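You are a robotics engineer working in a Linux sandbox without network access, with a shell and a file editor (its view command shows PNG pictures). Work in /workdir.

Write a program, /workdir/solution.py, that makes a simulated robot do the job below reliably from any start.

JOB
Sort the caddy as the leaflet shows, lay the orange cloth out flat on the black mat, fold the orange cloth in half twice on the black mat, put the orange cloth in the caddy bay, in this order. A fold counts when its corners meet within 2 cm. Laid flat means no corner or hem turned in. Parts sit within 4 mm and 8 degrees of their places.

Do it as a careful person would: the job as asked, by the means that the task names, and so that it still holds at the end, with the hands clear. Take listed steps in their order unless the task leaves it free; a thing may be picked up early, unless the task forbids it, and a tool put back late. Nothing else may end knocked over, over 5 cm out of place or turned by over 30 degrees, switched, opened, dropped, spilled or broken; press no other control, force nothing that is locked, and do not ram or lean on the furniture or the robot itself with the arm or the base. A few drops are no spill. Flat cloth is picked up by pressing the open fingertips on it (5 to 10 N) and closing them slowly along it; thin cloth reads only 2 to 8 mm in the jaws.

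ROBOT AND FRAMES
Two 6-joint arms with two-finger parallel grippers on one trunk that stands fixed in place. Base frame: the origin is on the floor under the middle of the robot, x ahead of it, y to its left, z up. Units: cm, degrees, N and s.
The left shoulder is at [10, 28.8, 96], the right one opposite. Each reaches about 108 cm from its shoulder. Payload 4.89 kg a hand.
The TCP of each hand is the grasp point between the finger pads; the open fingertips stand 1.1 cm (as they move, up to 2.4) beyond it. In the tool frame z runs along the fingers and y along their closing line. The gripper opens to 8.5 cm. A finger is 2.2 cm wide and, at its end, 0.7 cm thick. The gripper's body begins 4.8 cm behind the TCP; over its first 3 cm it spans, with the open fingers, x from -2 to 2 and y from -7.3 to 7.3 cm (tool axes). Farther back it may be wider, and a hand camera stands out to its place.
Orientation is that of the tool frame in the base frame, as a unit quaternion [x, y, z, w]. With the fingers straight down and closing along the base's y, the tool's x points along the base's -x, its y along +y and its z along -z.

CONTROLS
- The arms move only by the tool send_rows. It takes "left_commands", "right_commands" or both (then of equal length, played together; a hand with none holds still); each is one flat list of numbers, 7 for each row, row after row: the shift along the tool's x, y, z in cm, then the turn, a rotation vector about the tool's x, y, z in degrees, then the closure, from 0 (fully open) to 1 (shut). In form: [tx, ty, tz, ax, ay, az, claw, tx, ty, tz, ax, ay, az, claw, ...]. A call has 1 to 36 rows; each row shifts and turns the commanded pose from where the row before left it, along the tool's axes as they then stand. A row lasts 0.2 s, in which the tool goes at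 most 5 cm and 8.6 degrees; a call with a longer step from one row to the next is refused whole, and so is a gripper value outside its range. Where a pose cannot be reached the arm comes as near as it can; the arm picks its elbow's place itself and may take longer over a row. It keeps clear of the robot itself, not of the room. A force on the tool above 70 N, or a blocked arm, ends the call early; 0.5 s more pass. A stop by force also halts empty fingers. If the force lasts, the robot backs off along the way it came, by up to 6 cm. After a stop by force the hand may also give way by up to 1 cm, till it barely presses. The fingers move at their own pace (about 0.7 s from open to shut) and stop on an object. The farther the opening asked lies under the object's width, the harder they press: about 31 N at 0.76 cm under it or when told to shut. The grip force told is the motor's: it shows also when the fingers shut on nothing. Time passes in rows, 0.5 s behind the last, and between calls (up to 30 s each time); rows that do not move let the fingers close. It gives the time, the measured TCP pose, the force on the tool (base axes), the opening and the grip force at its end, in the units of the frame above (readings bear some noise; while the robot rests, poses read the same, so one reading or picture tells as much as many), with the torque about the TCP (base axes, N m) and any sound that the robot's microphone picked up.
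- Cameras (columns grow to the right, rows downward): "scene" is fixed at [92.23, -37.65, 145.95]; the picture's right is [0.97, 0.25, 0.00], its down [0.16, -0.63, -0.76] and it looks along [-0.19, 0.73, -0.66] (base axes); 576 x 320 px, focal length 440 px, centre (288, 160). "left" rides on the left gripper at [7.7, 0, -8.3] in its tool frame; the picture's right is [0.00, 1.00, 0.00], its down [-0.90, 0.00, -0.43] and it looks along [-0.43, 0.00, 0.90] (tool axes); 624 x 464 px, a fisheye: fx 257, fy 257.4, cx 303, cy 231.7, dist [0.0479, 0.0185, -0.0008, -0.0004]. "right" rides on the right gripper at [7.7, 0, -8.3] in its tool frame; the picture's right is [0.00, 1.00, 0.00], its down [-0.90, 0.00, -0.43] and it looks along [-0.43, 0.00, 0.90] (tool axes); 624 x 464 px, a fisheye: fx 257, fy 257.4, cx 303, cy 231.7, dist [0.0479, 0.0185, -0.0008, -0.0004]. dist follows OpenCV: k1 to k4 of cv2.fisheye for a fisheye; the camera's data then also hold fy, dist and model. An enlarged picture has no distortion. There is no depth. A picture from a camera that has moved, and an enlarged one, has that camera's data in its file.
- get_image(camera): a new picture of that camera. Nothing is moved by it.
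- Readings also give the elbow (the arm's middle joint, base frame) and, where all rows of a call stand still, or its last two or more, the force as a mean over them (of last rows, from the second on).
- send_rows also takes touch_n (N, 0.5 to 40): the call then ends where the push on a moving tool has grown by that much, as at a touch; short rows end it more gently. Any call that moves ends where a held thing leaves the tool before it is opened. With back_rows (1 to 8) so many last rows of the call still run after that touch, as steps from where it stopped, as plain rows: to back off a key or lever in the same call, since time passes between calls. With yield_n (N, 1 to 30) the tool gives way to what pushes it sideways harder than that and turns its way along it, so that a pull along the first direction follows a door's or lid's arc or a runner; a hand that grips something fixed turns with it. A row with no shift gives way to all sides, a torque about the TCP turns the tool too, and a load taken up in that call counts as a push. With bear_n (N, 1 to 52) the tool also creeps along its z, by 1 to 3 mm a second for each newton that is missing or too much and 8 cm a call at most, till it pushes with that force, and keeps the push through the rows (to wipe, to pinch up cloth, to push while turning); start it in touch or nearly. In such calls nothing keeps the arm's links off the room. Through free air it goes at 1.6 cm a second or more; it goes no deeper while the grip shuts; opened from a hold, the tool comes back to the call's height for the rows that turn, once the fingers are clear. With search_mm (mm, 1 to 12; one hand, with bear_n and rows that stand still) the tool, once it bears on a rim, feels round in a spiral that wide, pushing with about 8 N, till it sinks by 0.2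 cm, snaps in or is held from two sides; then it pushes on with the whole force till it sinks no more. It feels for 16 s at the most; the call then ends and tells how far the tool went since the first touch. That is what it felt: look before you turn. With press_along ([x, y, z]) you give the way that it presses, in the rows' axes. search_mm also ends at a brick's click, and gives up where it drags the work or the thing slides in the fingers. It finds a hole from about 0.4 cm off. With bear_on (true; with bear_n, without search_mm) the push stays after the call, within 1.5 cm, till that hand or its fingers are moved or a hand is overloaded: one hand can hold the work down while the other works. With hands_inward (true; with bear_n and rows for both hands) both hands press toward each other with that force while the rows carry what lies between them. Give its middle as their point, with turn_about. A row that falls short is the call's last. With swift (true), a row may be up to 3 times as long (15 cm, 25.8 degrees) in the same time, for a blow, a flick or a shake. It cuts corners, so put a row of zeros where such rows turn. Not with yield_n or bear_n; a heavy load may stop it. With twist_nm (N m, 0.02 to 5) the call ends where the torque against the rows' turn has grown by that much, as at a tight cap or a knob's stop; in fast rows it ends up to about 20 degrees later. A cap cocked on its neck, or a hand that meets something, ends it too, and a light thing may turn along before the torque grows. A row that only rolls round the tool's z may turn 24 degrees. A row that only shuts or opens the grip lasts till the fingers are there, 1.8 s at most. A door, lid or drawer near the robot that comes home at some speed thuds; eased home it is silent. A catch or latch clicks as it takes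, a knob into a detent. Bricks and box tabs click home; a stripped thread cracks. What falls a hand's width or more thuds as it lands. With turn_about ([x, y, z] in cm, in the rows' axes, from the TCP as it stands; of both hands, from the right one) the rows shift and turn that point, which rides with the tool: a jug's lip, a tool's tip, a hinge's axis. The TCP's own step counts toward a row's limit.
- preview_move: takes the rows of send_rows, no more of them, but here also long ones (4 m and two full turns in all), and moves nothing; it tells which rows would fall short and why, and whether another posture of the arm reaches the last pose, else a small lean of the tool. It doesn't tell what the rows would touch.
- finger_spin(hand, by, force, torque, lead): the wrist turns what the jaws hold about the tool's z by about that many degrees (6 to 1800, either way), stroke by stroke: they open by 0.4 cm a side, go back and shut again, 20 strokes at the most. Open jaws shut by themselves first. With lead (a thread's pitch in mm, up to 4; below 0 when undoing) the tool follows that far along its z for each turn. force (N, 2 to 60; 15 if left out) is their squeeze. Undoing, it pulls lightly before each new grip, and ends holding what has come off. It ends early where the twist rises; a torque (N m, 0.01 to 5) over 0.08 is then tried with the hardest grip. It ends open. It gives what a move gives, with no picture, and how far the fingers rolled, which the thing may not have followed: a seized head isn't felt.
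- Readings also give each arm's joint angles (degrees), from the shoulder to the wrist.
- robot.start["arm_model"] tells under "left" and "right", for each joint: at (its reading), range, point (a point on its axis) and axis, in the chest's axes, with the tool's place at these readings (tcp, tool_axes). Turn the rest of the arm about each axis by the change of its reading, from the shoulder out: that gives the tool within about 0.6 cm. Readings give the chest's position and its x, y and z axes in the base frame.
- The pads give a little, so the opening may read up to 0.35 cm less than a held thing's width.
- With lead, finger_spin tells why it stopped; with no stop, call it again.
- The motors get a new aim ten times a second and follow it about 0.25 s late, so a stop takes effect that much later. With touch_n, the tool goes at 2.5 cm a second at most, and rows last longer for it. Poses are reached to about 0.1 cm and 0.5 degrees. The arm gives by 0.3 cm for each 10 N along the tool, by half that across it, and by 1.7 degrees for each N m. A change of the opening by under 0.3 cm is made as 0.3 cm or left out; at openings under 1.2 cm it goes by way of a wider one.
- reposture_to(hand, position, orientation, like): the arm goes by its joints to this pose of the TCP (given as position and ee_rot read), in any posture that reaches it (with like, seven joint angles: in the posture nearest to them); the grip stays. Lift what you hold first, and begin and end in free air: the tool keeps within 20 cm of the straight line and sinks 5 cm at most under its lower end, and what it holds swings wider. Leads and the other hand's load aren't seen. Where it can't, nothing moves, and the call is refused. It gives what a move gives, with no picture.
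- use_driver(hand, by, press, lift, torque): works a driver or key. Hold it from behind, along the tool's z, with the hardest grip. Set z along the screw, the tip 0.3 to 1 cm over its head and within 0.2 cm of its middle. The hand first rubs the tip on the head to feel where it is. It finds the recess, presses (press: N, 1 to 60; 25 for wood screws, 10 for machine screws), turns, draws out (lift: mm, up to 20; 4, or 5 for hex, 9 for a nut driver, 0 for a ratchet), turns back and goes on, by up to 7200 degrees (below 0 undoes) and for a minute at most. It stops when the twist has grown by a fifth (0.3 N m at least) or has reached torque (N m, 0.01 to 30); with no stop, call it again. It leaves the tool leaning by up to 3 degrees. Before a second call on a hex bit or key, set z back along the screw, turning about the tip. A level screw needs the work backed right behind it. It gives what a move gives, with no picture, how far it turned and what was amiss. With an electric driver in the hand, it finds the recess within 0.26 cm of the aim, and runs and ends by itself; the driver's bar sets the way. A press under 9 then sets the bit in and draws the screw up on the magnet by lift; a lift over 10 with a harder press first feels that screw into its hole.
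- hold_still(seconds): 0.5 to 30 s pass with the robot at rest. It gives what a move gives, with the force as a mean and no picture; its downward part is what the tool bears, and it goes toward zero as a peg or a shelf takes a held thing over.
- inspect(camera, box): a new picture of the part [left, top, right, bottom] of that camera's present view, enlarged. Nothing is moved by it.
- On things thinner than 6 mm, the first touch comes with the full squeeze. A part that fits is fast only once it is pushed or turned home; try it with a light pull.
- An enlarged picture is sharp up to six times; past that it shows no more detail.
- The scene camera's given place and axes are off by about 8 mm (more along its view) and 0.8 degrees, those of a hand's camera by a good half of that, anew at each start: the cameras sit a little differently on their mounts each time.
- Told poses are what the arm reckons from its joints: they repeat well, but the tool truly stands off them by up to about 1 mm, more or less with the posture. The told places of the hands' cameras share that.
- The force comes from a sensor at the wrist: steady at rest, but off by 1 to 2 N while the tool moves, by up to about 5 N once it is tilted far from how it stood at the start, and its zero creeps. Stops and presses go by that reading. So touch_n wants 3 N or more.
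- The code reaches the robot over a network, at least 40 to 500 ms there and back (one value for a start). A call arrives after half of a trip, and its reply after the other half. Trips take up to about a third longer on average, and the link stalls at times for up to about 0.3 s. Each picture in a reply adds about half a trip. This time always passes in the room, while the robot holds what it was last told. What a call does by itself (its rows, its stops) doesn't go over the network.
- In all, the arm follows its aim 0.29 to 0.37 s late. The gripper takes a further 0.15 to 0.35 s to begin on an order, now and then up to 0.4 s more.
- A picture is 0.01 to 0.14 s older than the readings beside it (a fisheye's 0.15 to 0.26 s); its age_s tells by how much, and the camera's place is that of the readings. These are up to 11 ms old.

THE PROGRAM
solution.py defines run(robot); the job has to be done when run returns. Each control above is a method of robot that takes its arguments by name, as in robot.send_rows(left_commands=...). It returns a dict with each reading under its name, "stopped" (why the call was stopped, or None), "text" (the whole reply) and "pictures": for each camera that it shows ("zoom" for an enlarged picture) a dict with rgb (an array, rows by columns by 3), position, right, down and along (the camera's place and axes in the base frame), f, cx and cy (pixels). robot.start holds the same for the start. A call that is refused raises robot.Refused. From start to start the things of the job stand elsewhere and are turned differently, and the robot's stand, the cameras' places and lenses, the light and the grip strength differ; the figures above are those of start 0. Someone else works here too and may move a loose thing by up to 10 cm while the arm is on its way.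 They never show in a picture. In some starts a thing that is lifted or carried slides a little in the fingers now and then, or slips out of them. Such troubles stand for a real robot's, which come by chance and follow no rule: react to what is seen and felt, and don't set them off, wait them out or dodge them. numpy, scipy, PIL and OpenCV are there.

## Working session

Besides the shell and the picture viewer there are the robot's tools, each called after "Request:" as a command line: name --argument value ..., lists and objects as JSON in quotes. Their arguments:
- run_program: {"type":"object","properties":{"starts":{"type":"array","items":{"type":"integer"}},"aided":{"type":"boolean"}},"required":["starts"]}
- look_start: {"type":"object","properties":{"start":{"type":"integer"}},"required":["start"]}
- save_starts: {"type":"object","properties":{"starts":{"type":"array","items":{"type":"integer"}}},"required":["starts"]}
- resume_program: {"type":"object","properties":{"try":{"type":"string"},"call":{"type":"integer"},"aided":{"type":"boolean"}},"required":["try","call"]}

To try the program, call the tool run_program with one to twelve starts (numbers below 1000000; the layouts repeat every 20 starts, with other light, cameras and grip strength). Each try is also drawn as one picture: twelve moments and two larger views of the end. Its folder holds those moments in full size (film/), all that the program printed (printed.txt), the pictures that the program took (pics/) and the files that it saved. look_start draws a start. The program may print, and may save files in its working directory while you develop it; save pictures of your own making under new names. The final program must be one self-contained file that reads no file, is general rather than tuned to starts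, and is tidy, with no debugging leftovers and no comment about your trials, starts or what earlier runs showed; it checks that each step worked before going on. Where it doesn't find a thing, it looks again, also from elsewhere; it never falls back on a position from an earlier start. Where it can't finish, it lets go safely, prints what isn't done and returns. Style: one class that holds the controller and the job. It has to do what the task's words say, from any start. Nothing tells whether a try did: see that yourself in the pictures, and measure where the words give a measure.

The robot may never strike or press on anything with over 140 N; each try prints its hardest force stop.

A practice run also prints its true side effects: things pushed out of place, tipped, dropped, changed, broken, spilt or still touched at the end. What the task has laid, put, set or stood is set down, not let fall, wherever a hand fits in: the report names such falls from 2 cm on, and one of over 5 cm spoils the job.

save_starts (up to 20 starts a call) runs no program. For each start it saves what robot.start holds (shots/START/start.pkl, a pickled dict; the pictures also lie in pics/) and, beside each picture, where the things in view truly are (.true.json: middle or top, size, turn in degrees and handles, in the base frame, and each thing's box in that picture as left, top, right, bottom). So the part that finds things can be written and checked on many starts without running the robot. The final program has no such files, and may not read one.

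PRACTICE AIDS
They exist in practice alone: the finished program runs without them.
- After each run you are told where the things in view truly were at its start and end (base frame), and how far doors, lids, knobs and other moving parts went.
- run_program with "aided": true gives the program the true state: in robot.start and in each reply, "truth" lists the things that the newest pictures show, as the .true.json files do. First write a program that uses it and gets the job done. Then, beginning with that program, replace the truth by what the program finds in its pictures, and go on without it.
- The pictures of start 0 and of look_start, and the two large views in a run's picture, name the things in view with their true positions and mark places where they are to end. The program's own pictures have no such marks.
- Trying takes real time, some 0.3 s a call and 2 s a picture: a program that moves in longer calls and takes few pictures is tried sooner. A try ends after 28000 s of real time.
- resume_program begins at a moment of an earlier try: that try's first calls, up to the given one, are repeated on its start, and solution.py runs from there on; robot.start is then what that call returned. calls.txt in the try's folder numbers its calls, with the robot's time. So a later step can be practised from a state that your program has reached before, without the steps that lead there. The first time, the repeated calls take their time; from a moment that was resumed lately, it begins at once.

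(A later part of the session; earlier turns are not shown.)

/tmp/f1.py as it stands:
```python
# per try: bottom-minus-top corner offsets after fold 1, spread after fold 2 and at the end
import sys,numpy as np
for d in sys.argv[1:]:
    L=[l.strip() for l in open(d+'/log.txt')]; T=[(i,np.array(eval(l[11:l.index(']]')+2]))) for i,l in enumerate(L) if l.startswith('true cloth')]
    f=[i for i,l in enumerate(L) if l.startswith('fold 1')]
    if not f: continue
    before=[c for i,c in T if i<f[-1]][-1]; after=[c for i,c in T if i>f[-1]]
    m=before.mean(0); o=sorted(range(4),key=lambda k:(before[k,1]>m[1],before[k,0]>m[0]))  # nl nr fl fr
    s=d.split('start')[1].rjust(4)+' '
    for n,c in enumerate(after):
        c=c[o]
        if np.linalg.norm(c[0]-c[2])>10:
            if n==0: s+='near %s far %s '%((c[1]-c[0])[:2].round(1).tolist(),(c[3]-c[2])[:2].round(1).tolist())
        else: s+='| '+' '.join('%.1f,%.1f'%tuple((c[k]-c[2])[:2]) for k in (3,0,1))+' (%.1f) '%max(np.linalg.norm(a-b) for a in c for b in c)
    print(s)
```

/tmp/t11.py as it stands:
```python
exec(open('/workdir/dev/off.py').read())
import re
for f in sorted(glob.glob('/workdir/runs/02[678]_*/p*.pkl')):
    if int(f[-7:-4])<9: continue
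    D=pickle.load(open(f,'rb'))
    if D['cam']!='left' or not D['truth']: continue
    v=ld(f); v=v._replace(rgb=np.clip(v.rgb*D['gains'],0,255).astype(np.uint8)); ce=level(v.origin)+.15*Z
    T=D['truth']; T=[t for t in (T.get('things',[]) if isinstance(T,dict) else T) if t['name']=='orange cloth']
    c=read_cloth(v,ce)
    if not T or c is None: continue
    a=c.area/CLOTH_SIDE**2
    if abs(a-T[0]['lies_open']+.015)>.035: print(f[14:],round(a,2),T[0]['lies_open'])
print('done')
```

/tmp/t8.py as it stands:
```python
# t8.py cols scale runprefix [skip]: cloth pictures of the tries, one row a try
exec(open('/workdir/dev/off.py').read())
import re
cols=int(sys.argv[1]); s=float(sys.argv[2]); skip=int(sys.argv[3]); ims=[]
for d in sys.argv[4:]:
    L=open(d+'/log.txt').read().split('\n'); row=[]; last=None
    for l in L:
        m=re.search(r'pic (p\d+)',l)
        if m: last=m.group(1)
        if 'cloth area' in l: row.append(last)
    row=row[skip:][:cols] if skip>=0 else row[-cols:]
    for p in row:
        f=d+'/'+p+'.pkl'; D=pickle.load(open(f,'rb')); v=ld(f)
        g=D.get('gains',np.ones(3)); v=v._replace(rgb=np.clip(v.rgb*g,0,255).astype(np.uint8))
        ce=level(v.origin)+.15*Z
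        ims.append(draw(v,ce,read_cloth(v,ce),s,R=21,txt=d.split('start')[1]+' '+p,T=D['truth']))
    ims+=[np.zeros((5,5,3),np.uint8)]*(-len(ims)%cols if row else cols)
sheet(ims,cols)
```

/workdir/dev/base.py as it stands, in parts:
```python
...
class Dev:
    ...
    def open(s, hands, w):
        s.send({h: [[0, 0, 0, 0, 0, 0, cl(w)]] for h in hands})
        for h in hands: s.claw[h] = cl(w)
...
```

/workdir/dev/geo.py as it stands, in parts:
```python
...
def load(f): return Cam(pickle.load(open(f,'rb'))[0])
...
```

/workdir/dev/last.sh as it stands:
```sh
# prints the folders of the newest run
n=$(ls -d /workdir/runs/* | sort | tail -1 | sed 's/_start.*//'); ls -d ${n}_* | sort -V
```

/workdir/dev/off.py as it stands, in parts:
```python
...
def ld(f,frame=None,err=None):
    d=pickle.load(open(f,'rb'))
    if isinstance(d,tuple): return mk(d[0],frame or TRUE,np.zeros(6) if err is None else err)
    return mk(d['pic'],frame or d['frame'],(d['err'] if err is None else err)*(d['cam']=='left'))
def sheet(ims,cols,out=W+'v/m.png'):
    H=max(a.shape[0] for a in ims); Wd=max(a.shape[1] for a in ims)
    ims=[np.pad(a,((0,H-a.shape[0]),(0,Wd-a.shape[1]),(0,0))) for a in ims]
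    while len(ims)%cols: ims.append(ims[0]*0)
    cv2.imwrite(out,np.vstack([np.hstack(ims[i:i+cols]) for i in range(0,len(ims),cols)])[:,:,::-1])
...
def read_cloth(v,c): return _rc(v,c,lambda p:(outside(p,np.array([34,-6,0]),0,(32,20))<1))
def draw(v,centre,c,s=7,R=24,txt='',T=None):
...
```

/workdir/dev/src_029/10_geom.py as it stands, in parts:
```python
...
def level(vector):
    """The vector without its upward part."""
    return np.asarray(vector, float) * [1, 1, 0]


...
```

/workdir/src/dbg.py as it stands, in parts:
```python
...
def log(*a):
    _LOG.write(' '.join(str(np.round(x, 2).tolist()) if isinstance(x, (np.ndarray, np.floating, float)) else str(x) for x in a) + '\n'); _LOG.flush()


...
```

Request:
run_program --starts '[0,3,4,5,6,7,13,16,17,18,19,10]' --aided true

```text
start 0: the program ran to its end; ended at 680 s after 376 calls; force stops 0; side effects: none; picture: runs/030_start0/film.png
truly, at the start (base frame, cm): blue guitar polish bottle middle [83.8, 27.0, 79.1], turned -45.0 degrees; yellow fretboard oil bottle middle [88.5, 22.3, 78.6], turned -45.0 degrees; green string cleaner bottle middle [77.4, 25.3, 78.1], turned -45.0 degrees; white nut lubricant bottle middle [86.8, 15.9, 77.6], turned -45.0 degrees; red wax pot middle [75.7, 18.9, 76.5], turned -45.0 degrees; purple coarse fret eraser middle [80.4, 14.2, 76.7], turned -45.0 degrees; pink fine fret eraser middle [82.1, 20.6, 76.7], turned -45.0 degrees; orange cloth middle [96.6, 35.7, 75.6], its own corners [[96.6, 45.8, 74.1], [87.1, 35.0, 74.1], [99.2, 26.5, 74.1], [108.1, 36.4, 74.2]], 32% lying open; black mat top [66.5, 44.6, 74.2], turned -45.0 degrees; caddy bay top [82.1, 20.6, 74.7], turned -45.0 degrees
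truly, at the end (base frame, cm): blue guitar polish bottle middle [95.6, 16.3, 79.1], turned -42.0 degrees; yellow fretboard oil bottle middle [100.0, 12.1, 78.6], turned -46.0 degrees; green string cleaner bottle middle [91.8, 12.6, 78.1], turned -45.0 degrees; white nut lubricant bottle middle [96.7, 8.7, 77.6], turned -45.0 degrees; red wax pot middle [87.0, 7.8, 76.5], turned -51.0 degrees; purple coarse fret eraser middle [93.7, 5.6, 76.7], turned -45.0 degrees; pink fine fret eraser middle [90.6, 2.6, 76.7], turned -45.0 degrees; orange cloth middle [82.0, 20.1, 75.3], its own corners [[81.0, 10.3, 75.0], [83.2, 11.1, 75.0], [82.9, 11.7, 75.3], [82.2, 11.1, 74.8]], 28% lying open; black mat top [66.5, 44.6, 74.2], turned -45.0 degrees; caddy bay top [82.1, 20.6, 74.7], turned -45.0 degrees; care kit caddy middle [86.3, 16.4, 75.3], turned -45.0 degrees

start 3: the program ran to its end; ended at 712 s after 384 calls; force stops 0; side effects: none; picture: runs/030_start3/film.png
truly, at the start (base frame, cm): blue guitar polish bottle middle [83.8, 27.0, 79.1], turned -45.0 degrees; yellow fretboard oil bottle middle [88.5, 22.3, 78.6], turned -45.0 degrees; green string cleaner bottle middle [77.4, 25.2, 78.1], turned -45.0 degrees; white nut lubricant bottle middle [86.8, 15.9, 77.6], turned -45.0 degrees; red wax pot middle [75.7, 18.9, 76.5], turned -45.0 degrees; purple coarse fret eraser middle [80.4, 14.2, 76.7], turned -45.0 degrees; pink fine fret eraser middle [82.1, 20.6, 76.7], turned -45.0 degrees; orange cloth middle [96.6, 35.7, 75.6], its own corners [[96.6, 45.8, 74.1], [87.1, 35.0, 74.1], [99.2, 26.5, 74.1], [108.1, 36.4, 74.2]], 32% lying open; black mat top [66.5, 44.6, 74.2], turned -45.0 degrees; caddy bay top [82.1, 20.6,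 74.7], turned -45.0 degrees; care kit caddy middle [86.3, 16.3, 75.3], turned -45.0 degrees
truly, at the end (base frame, cm): blue guitar polish bottle middle [95.5, 16.4, 79.1], turned -44.0 degrees; yellow fretboard oil bottle middle [99.9, 12.1, 78.6], turned -45.0 degrees; green string cleaner bottle middle [91.7, 12.6, 78.1], turned -41.0 degrees; white nut lubricant bottle middle [96.7, 8.6, 77.6], turned -45.0 degrees; red wax pot middle [86.9, 7.7, 76.5], turned -45.0 degrees; purple coarse fret eraser middle [93.6, 5.5, 76.7], turned -44.0 degrees; pink fine fret eraser middle [90.6, 2.4, 76.7], turned -44.0 degrees; orange cloth middle [81.7, 19.8, 75.1], its own corners [[81.4, 9.9, 75.0], [81.8, 10.2, 75.1], [82.0, 11.1, 75.3], [81.2, 10.8, 74.8]], 27% lying open; black mat top [66.5, 44.6, 74.2], turned -45.0 degrees; caddy bay top [81.9, 20.5, 74.7], turned -45.0 degrees; care kit caddy middle [86.2, 16.3, 75.3], turned -45.0 degrees

start 4: the program ran to its end; ended at 1337 s after 556 calls; force stops 2, the hardest at 70 N; side effects: none; picture: runs/030_start4/film.png
truly, at the start (base frame, cm): blue guitar polish bottle middle [83.8, 27.0, 79.1], turned -45.0 degrees; yellow fretboard oil bottle middle [88.5, 22.3, 78.6], turned -45.0 degrees; green string cleaner bottle middle [77.4, 25.3, 78.1], turned -45.0 degrees; white nut lubricant bottle middle [86.8, 15.9, 77.6], turned -45.0 degrees; red wax pot middle [75.7, 18.9, 76.5], turned -45.0 degrees; purple coarse fret eraser middle [80.4, 14.2, 76.7], turned -45.0 degrees; pink fine fret eraser middle [82.1, 20.6, 76.7], turned -45.0 degrees; orange cloth middle [96.6, 35.7, 75.6], its own corners [[96.6, 45.8, 74.1], [87.1, 35.0, 74.1], [99.2, 26.5, 74.1], [108.1,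 36.4, 74.2]], 32% lying open; black mat top [66.5, 44.6, 74.2], turned -45.0 degrees; caddy bay top [82.1, 20.6, 74.7], turned -45.0 degrees; blue t-shirt middle [32.8, 81.8, 77.1], its own corners (two of the hem, then the upper outer ends) [[25.4, 80.7, 74.4], [29.5, 80.1, 74.4], [39.2, 78.4, 74.3], [22.3, 84.5, 74.3]], the middle of its top edge [43.8, 88.8, 75.6], 18% lying open
truly, at the end (base frame, cm): blue guitar polish bottle middle [95.6, 16.4, 79.1], turned -45.0 degrees; yellow fretboard oil bottle middle [100.0, 12.0, 78.6], turned -45.0 degrees; green string cleaner bottle middle [91.7, 12.5, 78.1], turned -45.0 degrees; white nut lubricant bottle middle [96.7, 8.7, 77.6], turned -45.0 degrees; red wax pot middle [86.9, 7.8, 76.5], turned -46.0 degrees; purple coarse fret eraser middle [93.6, 5.6, 76.7], turned -45.0 degrees; pink fine fret eraser middle [90.6, 2.5, 76.7], turned -45.0 degrees; orange cloth middle [59.3, 47.8, 74.4], its own corners [[59.2, 66.6, 74.7], [40.5, 49.5, 74.3], [59.3, 29.1, 74.3], [78.6, 48.7, 74.3]], 90% lying open; black mat top [66.5, 44.6, 74.2], turned -45.0 degrees; caddy bay top [82.1, 20.6, 74.7], turned -45.0 degrees

start 5: the program ran to its end; ended at 725 s after 342 calls; force stops 0; side effects: none; picture: runs/030_start5/film.png
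truly, at the start (base frame, cm): blue guitar polish bottle middle [83.8, 27.0, 79.1], turned -45.0 degrees; yellow fretboard oil bottle middle [88.5, 22.3, 78.6], turned -45.0 degrees; green string cleaner bottle middle [77.4, 25.2, 78.1], turned -45.0 degrees; white nut lubricant bottle middle [86.8, 15.9, 77.6], turned -45.0 degrees; red wax pot middle [75.7, 18.9, 76.5], turned -45.0 degrees; purple coarse fret eraser middle [80.4, 14.2, 76.7], turned -45.0 degrees; pink fine fret eraser middle [82.1, 20.6, 76.7], turned -45.0 degrees; orange cloth middle [96.6, 35.7, 75.6], its own corners [[96.6, 45.8, 74.1], [87.1, 35.0, 74.1], [99.2, 26.5, 74.1], [108.1, 36.4, 74.2]], 32% lying open; black mat top [66.5, 44.6, 74.2], turned -45.0 degrees; caddy bay top [82.1, 20.6, 74.7], turned -45.0 degrees; blue t-shirt middle [32.9, 81.8, 77.1], its own corners (two of the hem, then the upper outer ends) [[25.4, 80.7, 74.4], [29.5, 80.1, 74.4], [39.2, 78.3, 74.3], [22.3, 84.5, 74.3]], the middle of its top edge [43.8, 88.8, 75.6], 18% lying open
truly, at the end (base frame, cm): blue guitar polish bottle middle [95.7, 16.3, 79.1], turned -45.0 degrees; yellow fretboard oil bottle middle [100.0, 12.0, 78.6], turned -45.0 degrees; green string cleaner bottle middle [91.8, 12.5, 78.1], turned -45.0 degrees; white nut lubricant bottle middle [96.8, 8.7, 77.6], turned -45.0 degrees; red wax pot middle [87.0, 7.7, 76.5], turned -45.0 degrees; purple coarse fret eraser middle [93.6, 5.6, 76.7], turned -45.0 degrees; pink fine fret eraser middle [90.6, 2.4, 76.7], turned -45.0 degrees; orange cloth middle [82.0, 20.4, 75.5], its own corners [[79.3, 12.0, 74.8], [84.7, 12.5, 74.8], [81.8, 11.6, 75.9], [81.8, 11.2, 75.8]], 27% lying open; black mat top [66.5, 44.6, 74.2], turned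 -45.0 degrees; caddy bay top [82.1, 20.6, 74.7], turned -45.0 degrees; care kit caddy middle [86.3, 16.3, 75.3], turned -45.0 degrees

start 6: the program ran to its end; ended at 595 s after 316 calls; force stops 0; side effects: none; picture: runs/030_start6/film.png
truly, at the start (base frame, cm): blue guitar polish bottle middle [83.8, 27.0, 79.1], turned -45.0 degrees; yellow fretboard oil bottle middle [88.5, 22.3, 78.6], turned -45.0 degrees; green string cleaner bottle middle [77.4, 25.2, 78.1], turned -45.0 degrees; white nut lubricant bottle middle [86.8, 15.9, 77.6], turned -45.0 degrees; red wax pot middle [75.7, 18.9, 76.5], turned -45.0 degrees; purple coarse fret eraser middle [80.4, 14.2, 76.7], turned -45.0 degrees; pink fine fret eraser middle [82.1, 20.6, 76.7], turned -45.0 degrees; orange cloth middle [96.6, 35.7, 75.6], its own corners [[96.6, 45.8, 74.1], [87.1, 35.0, 74.1], [99.2, 26.5, 74.1], [108.1, 36.4, 74.2]], 32% lying open; black mat top [66.5, 44.6, 74.2], turned -45.0 degrees; caddy bay top [82.1, 20.6, 74.7], turned -45.0 degrees; care kit caddy middle [86.3, 16.3, 75.3], turned -45.0 degrees; blue t-shirt middle [32.9, 81.8, 77.1], its own corners (two of the hem, then the upper outer ends) [[25.4, 80.7, 74.4], [29.5, 80.1, 74.4], [39.2, 78.3, 74.3], [22.3, 84.5, 74.3]], the middle of its top edge [43.8, 88.8, 75.6], 18% lying open
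truly, at the end (base frame, cm): blue guitar polish bottle middle [95.6, 16.3, 79.1], turned -45.0 degrees; yellow fretboard oil bottle middle [99.9, 12.0, 78.6], turned -45.0 degrees; green string cleaner bottle middle [91.7, 12.6, 78.1], turned -44.0 degrees; white nut lubricant bottle middle [96.7, 8.7, 77.6], turned -45.0 degrees; red wax pot middle [87.0, 7.7, 76.5], turned -46.0 degrees; purple coarse fret eraser middle [93.7, 5.7, 76.7], turned -44.0 degrees; pink fine fret eraser middle [90.6, 2.5, 76.7], turned -45.0 degrees; orange cloth middle [81.4, 19.6, 75.4], its own corners [[79.6, 10.1, 75.1], [82.7, 11.0, 75.1], [82.5, 11.3, 75.4], [80.8, 10.7, 74.8]], 27% lying open; black mat top [66.5, 44.6, 74.2], turned -45.0 degrees; caddy bay top [82.0, 20.5, 74.7], turned -45.0 degrees; care kit caddy middle [86.2, 16.3, 75.3], turned -45.0 degrees

start 7: the program ran to its end; ended at 567 s after 309 calls; force stops 0; side effects: none; picture: runs/030_start7/film.png
truly, at the start (base frame, cm): blue guitar polish bottle middle [83.8, 27.0, 79.1], turned -45.0 degrees; yellow fretboard oil bottle middle [88.5, 22.3, 78.6], turned -45.0 degrees; green string cleaner bottle middle [77.4, 25.2, 78.1], turned -45.0 degrees; white nut lubricant bottle middle [86.8, 15.9, 77.6], turned -45.0 degrees; red wax pot middle [75.7, 18.9, 76.5], turned -45.0 degrees; purple coarse fret eraser middle [80.4, 14.2, 76.7], turned -45.0 degrees; pink fine fret eraser middle [82.1, 20.6, 76.7], turned -45.0 degrees; orange cloth middle [96.6, 35.7, 75.6], its own corners [[96.6, 45.8, 74.1], [87.1, 35.0, 74.1], [99.2, 26.5, 74.1], [108.1, 36.4, 74.2]], 32% lying open; black mat top [66.5, 44.6, 74.2], turned -45.0 degrees; caddy bay top [82.1, 20.6, 74.7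], turned -45.0 degrees
truly, at the end (base frame, cm): blue guitar polish bottle middle [95.7, 16.4, 79.1], turned -45.0 degrees; yellow fretboard oil bottle middle [100.0, 11.9, 78.6], turned -46.0 degrees; green string cleaner bottle middle [91.9, 12.5, 78.1], turned -45.0 degrees; white nut lubricant bottle middle [96.7, 8.7, 77.6], turned -45.0 degrees; red wax pot middle [87.0, 7.7, 76.5], turned -45.0 degrees; purple coarse fret eraser middle [93.7, 5.6, 76.7], turned -45.0 degrees; pink fine fret eraser middle [90.5, 2.5, 76.7], turned -45.0 degrees; orange cloth middle [82.1, 20.1, 75.5], its own corners [[79.4, 11.1, 75.1], [82.3, 21.8, 75.7], [83.0, 11.7, 74.9], [81.6, 11.7, 74.9]], 26% lying open; black mat top [66.5, 44.6, 74.2], turned -45.0 degrees; caddy bay top [82.1, 20.6, 74.7], turned -45.0 degrees; care kit caddy middle [86.4, 16.3, 75.3], turned -45.0 degrees

start 13: the program ran to its end; ended at 582 s after 312 calls; force stops 0; side effects: none; picture: runs/030_start13/film.png
truly, at the start (base frame, cm): blue guitar polish bottle middle [83.8, 27.0, 79.1], turned -45.0 degrees; yellow fretboard oil bottle middle [88.5, 22.3, 78.6], turned -45.0 degrees; green string cleaner bottle middle [77.4, 25.3, 78.1], turned -45.0 degrees; white nut lubricant bottle middle [86.8, 15.9, 77.6], turned -45.0 degrees; red wax pot middle [75.7, 18.9, 76.5], turned -45.0 degrees; purple coarse fret eraser middle [80.4, 14.2, 76.7], turned -45.0 degrees; pink fine fret eraser middle [82.1, 20.6, 76.7], turned -45.0 degrees; orange cloth middle [96.6, 35.7, 75.6], its own corners [[96.6, 45.8, 74.1], [87.1, 35.0, 74.1], [99.2, 26.5, 74.1], [108.1, 36.4, 74.2]], 32% lying open; black mat top [66.5, 44.6, 74.2], turned -45.0 degrees; caddy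 bay top [82.1, 20.6, 74.7], turned -45.0 degrees
truly, at the end (base frame, cm): blue guitar polish bottle middle [95.7, 16.4, 79.1], turned -45.0 degrees; yellow fretboard oil bottle middle [100.0, 12.0, 78.6], turned -39.0 degrees; green string cleaner bottle middle [91.8, 12.5, 78.1], turned -45.0 degrees; white nut lubricant bottle middle [96.8, 8.6, 77.6], turned -45.0 degrees; red wax pot middle [86.9, 7.7, 76.5], turned -45.0 degrees; purple coarse fret eraser middle [93.7, 5.6, 76.7], turned -45.0 degrees; pink fine fret eraser middle [90.5, 2.5, 76.7], turned -45.0 degrees; orange cloth middle [82.3, 20.2, 75.2], its own corners [[82.9, 10.3, 75.0], [83.0, 10.8, 75.2], [82.9, 11.6, 75.3], [82.6, 11.2, 74.8]], 27% lying open; black mat top [66.5, 44.6, 74.2], turned -45.0 degrees; caddy bay top [82.1, 20.6, 74.7], turned -45.0 degrees; care kit caddy middle [86.3, 16.4, 75.3], turned -45.0 degrees

start 16: the program ran to its end; ended at 753 s after 347 calls; force stops 0; side effects: none; picture: runs/030_start16/film.png
truly, at the start (base frame, cm): blue guitar polish bottle middle [83.8, 27.0, 79.1], turned -45.0 degrees; yellow fretboard oil bottle middle [88.5, 22.3, 78.6], turned -45.0 degrees; green string cleaner bottle middle [77.4, 25.2, 78.1], turned -45.0 degrees; white nut lubricant bottle middle [86.8, 15.9, 77.6], turned -45.0 degrees; red wax pot middle [75.7, 18.9, 76.5], turned -45.0 degrees; purple coarse fret eraser middle [80.4, 14.2, 76.7], turned -45.0 degrees; pink fine fret eraser middle [82.1, 20.6, 76.7], turned -45.0 degrees; orange cloth middle [96.6, 35.7, 75.6], its own corners [[96.6, 45.8, 74.1], [87.1, 35.0, 74.1], [99.2, 26.5, 74.1], [108.1, 36.4, 74.2]], 32% lying open; black mat top [66.5, 44.6, 74.2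], turned -45.0 degrees; caddy bay top [82.1, 20.6, 74.7], turned -45.0 degrees; blue t-shirt middle [32.9, 81.8, 77.1], its own corners (two of the hem, then the upper outer ends) [[25.4, 80.7, 74.4], [29.5, 80.1, 74.4], [39.2, 78.3, 74.3], [22.3, 84.5, 74.3]], the middle of its top edge [43.8, 88.8, 75.6], 18% lying open
truly, at the end (base frame, cm): blue guitar polish bottle middle [95.6, 16.3, 79.1], turned -46.0 degrees; yellow fretboard oil bottle middle [100.0, 12.0, 78.6], turned -44.0 degrees; green string cleaner bottle middle [91.7, 12.5, 78.1], turned -44.0 degrees; white nut lubricant bottle middle [96.8, 8.7, 77.6], turned -45.0 degrees; red wax pot middle [87.0, 7.7, 76.5], turned -45.0 degrees; purple coarse fret eraser middle [93.7, 5.7, 76.7], turned -45.0 degrees; pink fine fret eraser middle [90.5, 2.5, 76.7], turned -45.0 degrees; orange cloth middle [82.1, 22.0, 76.0], its own corners [[80.1, 11.9, 74.8], [81.9, 22.4, 76.1], [84.9, 13.3, 74.8], [89.5, 20.0, 75.6]], 26% lying open; black mat top [66.5, 44.6, 74.2], turned -45.0 degrees; caddy bay top [82.1, 20.6, 74.7], turned -45.0 degrees; care kit caddy middle [86.3, 16.3, 75.3], turned -45.0 degrees

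start 17: the program ran to its end; ended at 628 s after 327 calls; force stops 0; side effects: none; picture: runs/030_start17/film.png
truly, at the start (base frame, cm): blue guitar polish bottle middle [83.8, 27.0, 79.1], turned -45.0 degrees; yellow fretboard oil bottle middle [88.5, 22.3, 78.6], turned -45.0 degrees; green string cleaner bottle middle [77.4, 25.3, 78.1], turned -45.0 degrees; white nut lubricant bottle middle [86.8, 15.9, 77.6], turned -45.0 degrees; red wax pot middle [75.7, 18.9, 76.5], turned -45.0 degrees; purple coarse fret eraser middle [80.4, 14.2, 76.7], turned -45.0 degrees; pink fine fret eraser middle [82.1, 20.6, 76.7], turned -45.0 degrees; orange cloth middle [96.6, 35.7, 75.6], its own corners [[96.6, 45.8, 74.1], [87.1, 35.0, 74.1], [99.2, 26.5, 74.1], [108.1, 36.4, 74.2]], 32% lying open; black mat top [66.5, 44.6, 74.2], turned -45.0 degrees; caddy bay top [82.1, 20.6, 74.7], turned -45.0 degrees
truly, at the end (base frame, cm): blue guitar polish bottle middle [95.6, 16.3, 79.1], turned -44.0 degrees; yellow fretboard oil bottle middle [100.0, 12.1, 78.6], turned -45.0 degrees; green string cleaner bottle middle [91.7, 12.6, 78.1], turned -44.0 degrees; white nut lubricant bottle middle [96.7, 8.7, 77.6], turned -45.0 degrees; red wax pot middle [86.9, 7.8, 76.5], turned -45.0 degrees; purple coarse fret eraser middle [93.7, 5.7, 76.7], turned -45.0 degrees; pink fine fret eraser middle [90.6, 2.5, 76.7], turned -45.0 degrees; orange cloth middle [82.1, 19.9, 75.1], its own corners [[81.9, 10.1, 75.0], [82.1, 10.3, 75.2], [82.0, 11.4, 75.3], [81.6, 10.9, 74.8]], 27% lying open; black mat top [66.5, 44.6, 74.2], turned -45.0 degrees; caddy bay top [82.1, 20.6, 74.7], turned -45.0 degrees; care kit caddy middle [86.3, 16.4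, 75.3], turned -45.0 degrees

start 18: the program ran to its end; ended at 647 s after 340 calls; force stops 0; side effects: none; picture: runs/030_start18/film.png
truly, at the start (base frame, cm): blue guitar polish bottle middle [83.8, 27.0, 79.1], turned -45.0 degrees; yellow fretboard oil bottle middle [88.5, 22.3, 78.6], turned -45.0 degrees; green string cleaner bottle middle [77.4, 25.2, 78.1], turned -45.0 degrees; white nut lubricant bottle middle [86.8, 15.9, 77.6], turned -45.0 degrees; red wax pot middle [75.7, 18.9, 76.5], turned -45.0 degrees; purple coarse fret eraser middle [80.4, 14.2, 76.7], turned -45.0 degrees; pink fine fret eraser middle [82.1, 20.6, 76.7], turned -45.0 degrees; orange cloth middle [96.6, 35.7, 75.6], its own corners [[96.6, 45.8, 74.1], [87.1, 35.0, 74.1], [99.2, 26.5, 74.1], [108.1, 36.4, 74.2]], 32% lying open; black mat top [66.5, 44.6, 74.2], turned -45.0 degrees; caddy bay top [82.1, 20.6, 74.7], turned -45.0 degrees; blue t-shirt middle [32.9, 81.8, 77.1], its own corners (two of the hem, then the upper outer ends) [[25.4, 80.7, 74.4], [29.5, 80.1, 74.4], [39.2, 78.3, 74.3], [22.3, 84.5, 74.3]], the middle of its top edge [43.8, 88.8, 75.6], 18% lying open
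truly, at the end (base frame, cm): blue guitar polish bottle middle [95.0, 16.4, 79.1], turned -43.0 degrees; yellow fretboard oil bottle middle [99.5, 12.2, 78.6], turned -42.0 degrees; green string cleaner bottle middle [91.3, 12.5, 78.1], turned -43.0 degrees; white nut lubricant bottle middle [96.5, 8.8, 77.6], turned -43.0 degrees; red wax pot middle [86.7, 7.5, 76.5], turned -43.0 degrees; purple coarse fret eraser middle [93.5, 5.6, 76.7], turned -42.0 degrees; pink fine fret eraser middle [90.4, 2.4, 76.7], turned -43.0 degrees; orange cloth middle [81.5, 19.4, 75.1], its own corners [[81.2, 9.5, 75.0], [81.3, 9.8, 75.1], [81.8, 10.6, 75.3], [81.0, 10.5, 74.8]], 27% lying open; black mat top [66.5, 44.6, 74.2], turned -45.0 degrees; caddy bay top [81.4, 20.2, 74.7], turned -43.0 degrees; care kit caddy middle [85.8, 16.1, 75.3], turned -43.0 degrees

start 19: the program ran to its end; ended at 888 s after 432 calls; force stops 0; side effects: buff cloth on the floor; picture: runs/030_start19/film.png
truly, at the start (base frame, cm): blue guitar polish bottle middle [83.8, 27.0, 79.1], turned -45.0 degrees; yellow fretboard oil bottle middle [88.5, 22.3, 78.6], turned -45.0 degrees; green string cleaner bottle middle [77.4, 25.2, 78.1], turned -45.0 degrees; white nut lubricant bottle middle [86.8, 15.9, 77.6], turned -45.0 degrees; red wax pot middle [75.7, 18.9, 76.5], turned -45.0 degrees; purple coarse fret eraser middle [80.4, 14.2, 76.7], turned -45.0 degrees; pink fine fret eraser middle [82.1, 20.6, 76.7], turned -45.0 degrees; orange cloth middle [96.6, 35.7, 75.6], its own corners [[96.6, 45.8, 74.1], [87.1, 35.0, 74.1], [99.2, 26.5, 74.1], [108.1, 36.4, 74.2]], 32% lying open; black mat top [66.5, 44.6, 74.2], turned -45.0 degrees; caddy bay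 top [82.1, 20.6, 74.7], turned -45.0 degrees
truly, at the end (base frame, cm): blue guitar polish bottle middle [95.6, 16.3, 79.1], turned -45.0 degrees; yellow fretboard oil bottle middle [100.0, 11.9, 78.6], turned -45.0 degrees; green string cleaner bottle middle [91.9, 12.5, 78.1], turned -45.0 degrees; white nut lubricant bottle middle [96.7, 8.7, 77.6], turned -45.0 degrees; red wax pot middle [86.9, 7.7, 76.5], turned -45.0 degrees; purple coarse fret eraser middle [93.6, 5.7, 76.7], turned -45.0 degrees; pink fine fret eraser middle [90.6, 2.5, 76.7], turned -45.0 degrees; orange cloth middle [42.2, 34.7, 1.1], its own corners [[42.5, 18.6, 0.1], [30.6, 36.5, 0.3], [34.7, 48.3, 0.1], [48.1, 35.3, 2.8]], 37% lying open; black mat top [66.5, 44.6, 74.2], turned -45.0 degrees; caddy bay top [82.1, 20.6, 74.7], turned -45.0 degrees; care kit caddy middle [86.3, 16.3, 75.3], turned -45.0 degrees; leaflet middle [103.4, 59.6, 87.3], turned -43.0 degrees

start 10: the program ran to its end; ended at 699 s after 327 calls; force stops 0; side effects: none; picture: runs/030_start10/film.png
truly, at the start (base frame, cm): blue guitar polish bottle middle [83.8, 27.0, 79.1], turned -45.0 degrees; yellow fretboard oil bottle middle [88.5, 22.3, 78.6], turned -45.0 degrees; green string cleaner bottle middle [77.4, 25.2, 78.1], turned -45.0 degrees; white nut lubricant bottle middle [86.8, 15.9, 77.6], turned -45.0 degrees; red wax pot middle [75.7, 18.9, 76.5], turned -45.0 degrees; purple coarse fret eraser middle [80.4, 14.2, 76.7], turned -45.0 degrees; pink fine fret eraser middle [82.1, 20.6, 76.7], turned -45.0 degrees; orange cloth middle [96.6, 35.7, 75.6], its own corners [[96.6, 45.8, 74.1], [87.1, 35.0, 74.1], [99.2, 26.5, 74.1], [108.1, 36.4, 74.2]],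 32% lying open; black mat top [66.5, 44.6, 74.2], turned -45.0 degrees; caddy bay top [82.1, 20.6, 74.7], turned -45.0 degrees
truly, at the end (base frame, cm): blue guitar polish bottle middle [95.6, 16.4, 79.1], turned -44.0 degrees; yellow fretboard oil bottle middle [100.0, 12.0, 78.6], turned -46.0 degrees; green string cleaner bottle middle [91.7, 12.5, 78.1], turned -44.0 degrees; white nut lubricant bottle middle [96.8, 8.7, 77.6], turned -45.0 degrees; red wax pot middle [87.0, 7.8, 76.5], turned -45.0 degrees; purple coarse fret eraser middle [93.6, 5.6, 76.7], turned -45.0 degrees; pink fine fret eraser middle [90.6, 2.5, 76.7], turned -44.0 degrees; orange cloth middle [81.7, 19.6, 75.1], its own corners [[80.8, 9.8, 75.0], [81.6, 10.2, 75.1], [81.7, 11.1, 75.3], [80.6, 10.6, 74.8]], 27% lying open; black mat top [66.5, 44.6, 74.2], turned -45.0 degrees; caddy bay top [82.1, 20.6, 74.7], turned -45.0 degrees; care kit caddy middle [86.3, 16.3, 75.3], turned -45.0 degrees
```

```bash
cd /workdir; python3 /tmp/sum.py $(sh dev/last.sh) | cut -c1-1100; python3 /tmp/f1.py $(sh dev/last.sh) | cut -c1-250
```

```text
0: y b #72 STOP stopped in row 10 (left hand): the held thing left the tool; the comma b w g r #182 STOP stopped in row 5 (left hand): the held thing left the tool; the comman r p p | A0.31 sweep | A0.88 pull0 | A0.97 c2 | A0.98 c1 | A0.99 P0.25/0.25 | A0.52(m1.2) [13.71x28.36 b0.68] | A0.51(m1.2) o2.02 E0.28 | A0.26(m1.9) [13.88x14.06 b0.56] | A0.25(m1.9) o3.11 E0.47 | A0.25(m2.4) [13.67x14.13 b1.07] DONE
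3: y b #72 STOP stopped in row 9 (left hand): the held thing left the tool; the comman b w g #153 STOP stopped in row 6 (left hand): the held thing left the tool; the comman g r p p | A0.31 sweep | A0.89 pull0 | A0.97 pull2 | A1.0 c1 | A1.0 c0 | A1.0 P0.23/0.23 | A0.51(m1.2) [13.74x27.96 b0.51] | A0.51(m1.0) o1.93 E0.27 | A0.26(m1.2) [13.86x13.94 b0.63] | A0.25(m1.3) o2.92 E0.46 | A0.25(m1.3) [13.62x13.74 b0.51] DONE
4: y b w g r p p | A0.3 sweep | A0.89 pull0 | A0.95 pull2 | A0.94 pull3 | A0.95 pull1 | A0.95 pull3 | A0.95 pull2 | A0.92 pull0 | A0.9 shake out P0.15 #287 STOP stopped in row 13 (left hand): the held thing left the tool; the comma | A0.6 pull3 | A0.62 pull2 | A0.76 pull1 | A0.85 pull3 | A0.92 pull2 | A0.88 pull1 | A0.9 pull3 #345 STOP stopped in row 6 (left hand): the force on the tool passed its limit a | A0.91 pull2 | A0.87 pull1 | A0.9 pull3 | A0.91 shake out P0.21 #381 STOP stopped in row 10 (left hand): the held thing left the tool; the comma | A0.67 pull0 | A0.74 pull0 | A0.79 pull2 | A0.9 pull0 | A0.9 pull1 | A0.94 pull0 | A0.94 pull3 | A0.95 pull2 | A0.88 pull1 | A0.94 pull0 | A0.94 pull2 | A0.87 shake out P0.25 #483 STOP stopped in row 17 (left hand): the held thing left the tool; the comma | A0.39 pull3 | A0.67 pull2 | A0.76 pull0 | A0.75 pull1 | A0.85 pull3 #528 STOP stopped in row 9 (left hand): the force on the tool passed its limit a | A0.84 pull1 | A0.9 pull2 | A0.87 pull0 | A0.89 RuntimeError: the cloth would not lie flat
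5: y b w g r p p | A0.31 sweep | A0.89 pull0 | A0.97 c2 | A0.99 c1 | A0.99 P0.24/0.24 | A0.5(m3.1) [13.49x28.83 b1.19] | A0.51(m3.1) o-2.8 | A0.51(m3.1) [13.62x28.48 b0.69] | A0.5(m3.1) o1.96 E0.28 | A0.26(m5.5) [13.7x14.51 b0.99] | A0.26(m5.6) o1.69 | A0.26(m5.6) [13.79x14.2 b0.72] | A0.25(m5.2) o2.86 E0.4 | A0.24(m5.4) [12.82x14.05 b1.28] DONE
6: y b w g r p p | A0.31 sweep | A0.89 pull0 | A0.98 c2 | A0.99 c1 | A1.0 P0.23/0.19 | A0.5(m1.3) [13.65x28.23 b1.66] | A0.51(m1.2) o1.84 E0.27 | A0.26(m1.7) [13.9x13.83 b0.88] | A0.26(m1.7) o2.52 E0.42 | A0.25(m3.2) [13.51x13.88 b1.76] DONE
7: y b w g r p p | A0.31 sweep | A0.89 pull3 | A1.0 c1 | A1.01 P0.24/0.2 | A0.5(m2.2) [13.55x28.76 b1.73] | A0.49(m2.1) o1.91 E0.27 | A0.26(m10.5) [13.52x14.51 b1.0] | A0.25(m10.5) o2.68 E0.41 | A0.23(m11.1) [13.01x13.78 b1.22] DONE
10: y b w g r p p | A0.31 sweep | A0.89 pull0 | A0.96 pull2 | A0.99 c1 | A0.99 c0 | A0.99 P0.24/0.32 | A0.51(m0.8) [13.73x27.93 b0.48] | A0.5(m1.0) o2.04 E0.27 | A0.26(m0.9) [13.73x13.86 b0.74] | A0.25(m0.9) o2.56 E0.44 | A0.24(m1.6) [13.5x13.52 b0.56] DONE
13: y b w g r p p | A0.31 sweep | A0.89 pull3 | A1.0 c1 | A1.01 P0.23/0.23 | A0.5(m1.1) [13.63x27.78 b0.65] | A0.5(m1.1) o2.21 E0.28 | A0.26(m1.0) [13.75x13.84 b0.62] #288 STOP stopped in row 3 (left hand): the held thing left the tool; the comman | A0.25(m1.3) o3.09 E0.48 | A0.24(m1.3) [13.62x13.59 b0.81] DONE
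16: y b w g r p #176 STOP stopped in row 8 (left hand): the held thing left the tool; the comman p p down-0.06,0:2.08 down-0.2,0:2.11 down0.08,0:0.1 | A0.31 sweep | A0.89 pull3 | A1.0 c1 | A1.0 P0.24/0.2 | A0.5(m1.5) [13.5x28.67 b1.81] | A0.49(m1.4) o2.08 E0.27 | A0.25(m10.6) [13.69x14.41 b1.31] | A0.25(m10.7) o2.72 E0.44 | A0.24(m8.0) [13.01x14.04 b1.84] DONE
17: y b w g r p p | A0.31 sweep | A0.84 pull0 | A0.88 pull2 | A1.0 c1 | A1.01 c0 | A1.0 P0.24/0.24 | A0.51(m1.0) [13.62x28.04 b0.47] | A0.5(m1.0) o2.09 E0.32 | A0.26(m1.1) [13.75x14.0 b0.76] | A0.26(m1.0) o2.41 E0.44 | A0.24(m1.3) [13.44x13.57 b0.46] DONE
18: y b w down-0.06,0:1.92 down-0.2,0:1.96 down0.08,0:0.07 g r p p down-0.06,0:2.1 down-0.2,0:2.12 down0.08,0:2.11 down-0.06,0.12:0.11 | A0.32 sweep | A0.9 pull0 | A0.98 c2 | A1.0 c1 | A1.01 P0.28/0.24 | A0.51(m0.9) [13.86x27.89 b0.56] | A0.51(m1.0) o1.96 E0.28 | A0.26(m1.0) [13.84x14.0 b1.0] | A0.26(m1.2) o2.78 E0.44 | A0.25(m1.3) [13.62x13.84 b0.47] DONE
19: y b w g r p p | A0.31 sweep | A0.89 pull3 | A0.89 pull1 | A0.87 pull2 | A0.88 pull0 | A0.84 pull2 | A0.88 pull0 | A0.84 shake out P0.0 P0.29 | A0.35 pull1 | A0.36 pull3 | A0.41(m7.7) pull1 | A0.42 pull0 | A0.42 pull2 | A0.42 pull1 | A0.43 pull2 | A0.43 pull1 | A0.44 pull2 | A0.44 shake out P0.2 | A0.37 pull3 | A0.42 pull0 | A0.4 pull1 | A0.42 pull0 | A0.27 pull1 un cloth = self.see_cloth() RuntimeError: the orange cloth was not found
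   0 near [0.5, -0.9] far [-0.6, -1.0] | -0.4,-1.2 -1.1,-1.5 -0.3,-1.1 (1.9) | 0.3,1.1 0.9,1.0 0.2,0.6 (1.9) | 0.3,1.4 1.0,2.1 0.4,2.3 (2.4) 
   3 near [0.8, -0.4] far [1.0, -0.6] | 1.0,-0.5 0.0,0.0 0.6,-0.3 (1.2) | -1.0,0.6 0.1,0.0 -0.5,0.2 (1.3) | -0.7,0.5 0.1,0.5 -0.4,1.2 (1.3) 
   5 near [0.5, -1.7] far [-2.6, -1.6] | -3.0,-1.4 -4.2,-3.6 -3.3,-2.2 (5.5) | 2.4,2.6 3.0,4.6 2.4,1.9 (5.6) | 2.4,2.6 3.0,4.6 2.4,1.9 (5.6) | 2.7,1.8 3.6,3.4 2.3,0.9 (5.2) | 2.3,1.2 3.4,4.2 2.0,1.5 (5.4) 
   6 near [0.7, -1.1] far [-0.3, -1.0] | -0.1,-1.1 -1.0,-1.4 -0.4,-0.8 (1.7) | 0.2,1.1 1.0,1.1 0.4,0.7 (1.7) | 0.4,1.3 1.5,2.8 1.2,2.9 (3.2) 
   7 near [0.7, -2.0] far [-0.6, -2.1] 
  10 near [0.8, -0.2] far [0.6, -0.2] | 0.7,-0.3 0.0,0.0 0.7,-0.3 (0.9) | -0.7,0.3 0.1,-0.1 -0.6,0.1 (0.9) | -0.7,0.4 0.3,0.8 -0.3,1.5 (1.6) 
  13 near [0.5, 0.1] far [0.9, -0.6] | 0.9,-0.5 0.3,-0.2 0.9,-0.4 (1.0) | -1.0,0.5 -0.4,0.0 -0.9,0.0 (1.3) | -0.8,0.4 -0.3,0.4 -0.9,0.9 (1.3) 
  16 near [-0.5, -1.2] far [-0.7, -1.3] | 0.9,1.3 -6.0,7.8 2.8,1.7 (10.7) 
  17 near [0.9, -0.2] far [0.9, -0.4] | 0.9,-0.4 0.1,0.3 1.0,0.0 (1.1) | -0.8,0.4 0.0,-0.2 -0.8,0.0 (1.0) | -0.8,0.3 0.0,0.2 -0.9,0.9 (1.3) 
  18 near [0.3, -0.1] far [0.8, -0.3] | 0.8,-0.5 0.2,0.2 0.6,-0.1 (1.0) | -0.7,0.3 -0.2,-0.4 -0.5,-0.3 (1.2) | -0.9,0.6 -0.2,0.3 -0.4,1.2 (1.3) 
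```

```bash
cd /workdir; cat > /tmp/t10.py <<'E'
# t10.py scale before after dirs: cloth pictures round fold 1
exec(open('/workdir/dev/off.py').read())
import re
s=float(sys.argv[1]); nb=int(sys.argv[2]); na=int(sys.argv[3]); cols=int(sys.argv[4]); ims=[]
for d in sys.argv[5:]:
    L=open(d+'/log.txt').read().split('\n'); row=[]; last=None; k=None
    for l in L:
        m=re.search(r'pic (p\d+)',l)
        if m: last=m.group(1)
        if 'cloth area' in l: row.append(last)
        if 'fold 1' in l and k is None: k=len(row)
    for p in row[k-nb:k+na]:
        f=d+'/'+p+'.pkl'; D=pickle.load(open(f,'rb')); v=ld(f)
        v=v._replace(rgb=np.clip(v.rgb*D['gains'],0,255).astype(np.uint8))
        ce=level(v.origin)+.15*Z; c=read_cloth(v,ce); ce=level(c.middle)+.15*Z
        ims.append(draw(v,ce,None,s,R=17,txt=d.split('start')[1]+' '+p,T=D['truth']))
sheet(ims,cols)
E
python3 /tmp/t10.py 9 1 1 4 runs/030_start{0,5,6,7,16,17}; for s in 0 5 6 7 16 17; do grep -h -A3 "pinch" runs/030_start$s/log.txt | grep -v pic| tr '\n' ' '; grep -h -B3 "pinch" runs/030_start$s/log.txt | grep "true cloth"; done
```

```text
  pinch ('right', [-0.6, -13.6, 3.0], 0.25) ('left', [0.3, 11.3, 3.1], 0.25)   fold 1 0.25 0.25   fold 1 0.25 0.25      true cloth [[-13.1, 13.4, 0.2], [-14.4, -14.1, 0.1], [13.6, -14.9, 0.1], [14.2, 12.9, 0.1]] 1.0 0.6
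  pinch ('right', [-0.6, -13.8, 3.1], 0.24) ('left', [0.0, 11.2, 3.2], 0.24)   fold 1 0.24 0.24   fold 1 0.24 0.24      true cloth [[-13.3, 13.1, 0.4], [-14.3, -14.3, 0.2], [13.7, -15.0, 0.2], [14.2, 12.9, 0.2]] 1.0 0.5
  pinch ('right', [-0.5, -13.6, 3.0], 0.23) ('left', [0.1, 11.1, 3.1], 0.19)   fold 1 0.23 0.19   fold 1 0.23 0.23      true cloth [[-13.2, 13.1, 0.4], [-14.4, -14.3, 0.2], [13.6, -15.0, 0.2], [14.2, 12.9, 0.2]] 1.0 0.6
  pinch ('right', [-0.6, -13.9, 3.0], 0.24) ('left', [-1.1, 11.2, 3.2], 0.2)   fold 1 0.24 0.2   fold 1 0.27 0.2      true cloth [[-14.7, 12.9, 0.3], [-14.4, -14.8, 0.2], [13.6, -14.9, 0.2], [13.1, 13.0, 0.4]] 1.0 0.7
  pinch ('right', [-0.7, -13.9, 3.1], 0.24) ('left', [-1.3, 11.0, 3.2], 0.2)   fold 1 0.24 0.2   fold 1 0.24 0.2      true cloth [[-14.7, 12.5, 0.3], [-14.5, -14.8, 0.3], [13.7, -14.9, 0.3], [12.8, 13.0, 0.4]] 1.0 0.7
  pinch ('right', [-0.3, -13.8, 3.2], 0.24) ('left', [0.4, 11.1, 3.2], 0.24)   fold 1 0.24 0.24   fold 1 0.24 0.24      true cloth [[-13.0, 13.0, 0.3], [-13.8, -14.8, 0.2], [14.0, -15.0, 0.2], [14.6, 12.5, 0.2]] 1.0 0.8
```

View /workdir/v/m.png

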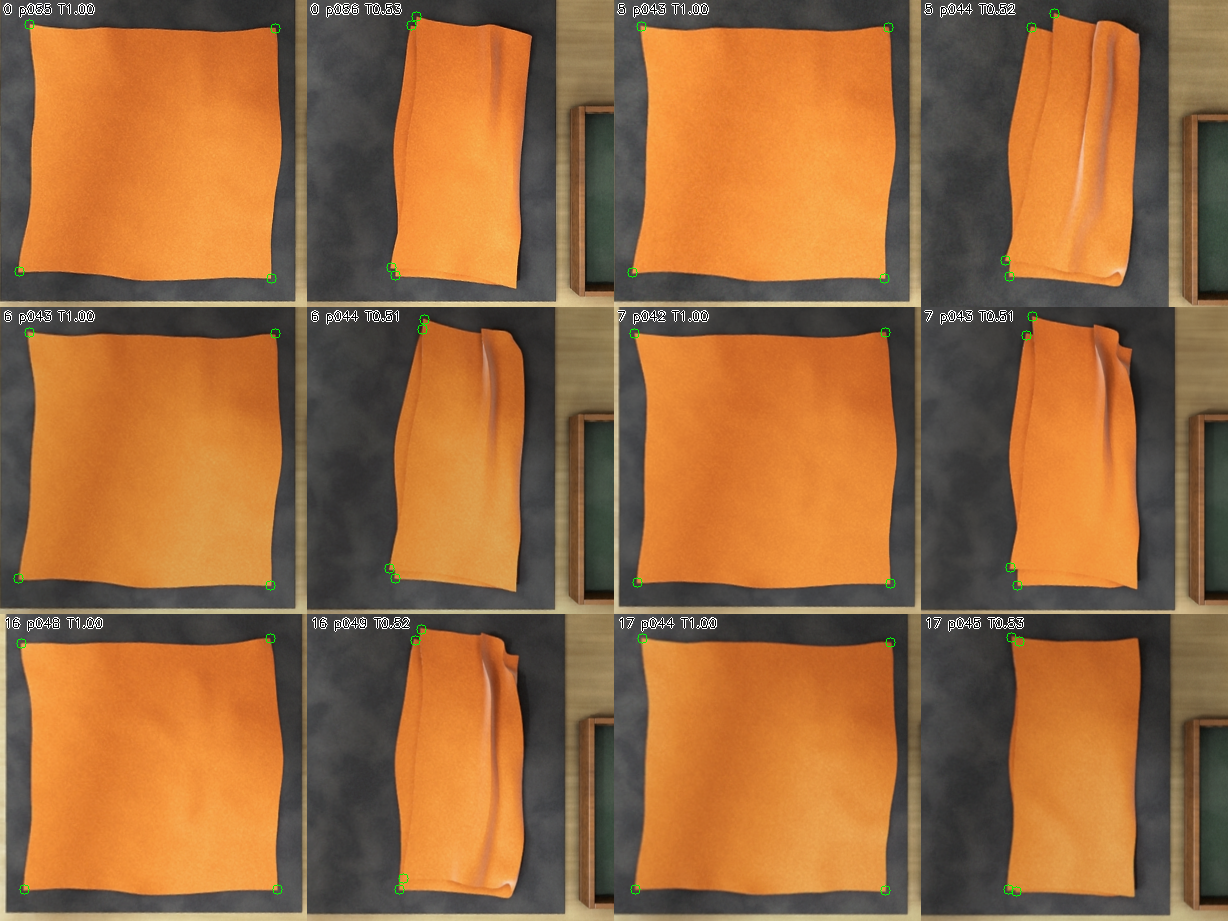

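```bash
cd /workdir; python3 - <<'E'
import re
s=open('/tmp/t8.py').read()
open('/tmp/t11.py','w').write(s.replace("row=row[skip:][:cols] if skip>=0 else row[-cols:]","row=row[skip:][:int(os.environ.get('N',cols))]"))
E
N=10 python3 /tmp/t11.py 5 6 1 runs/030_start4 runs/030_start19; grep "^pull" runs/030_start4/log.txt | head -7;  grep "^pull" runs/030_start19/log.txt | head -7
```

```text
pull 0 [-13.71, -15.07, 0.15] 6.69
pull 2 [6.76, 10.77, 0.15] 8.16
pull 3 [-20.13, 10.6, 0.15] 5.64
pull 1 [9.33, -12.97, 0.15] 2.71
pull 3 [-17.65, 11.7, 0.15] 2.71
pull 2 [8.26, 11.38, 0.15] 2.75
pull 0 [-17.88, -16.09, 0.15] -0.4
pull 3 [-15.54, 12.32, 0.15] 7.48
pull 1 [6.93, -3.49, 0.15] 9.4
pull 2 [11.86, 10.55, 0.15] 5.11
pull 0 [1.63, -11.93, 0.15] 3.82
pull 2 [5.28, -4.29, 0.15] 6.88
pull 0 [-3.89, -9.28, 0.15] 1.63
pull 1 [3.56, 0.37, 0.15] 1.83
```

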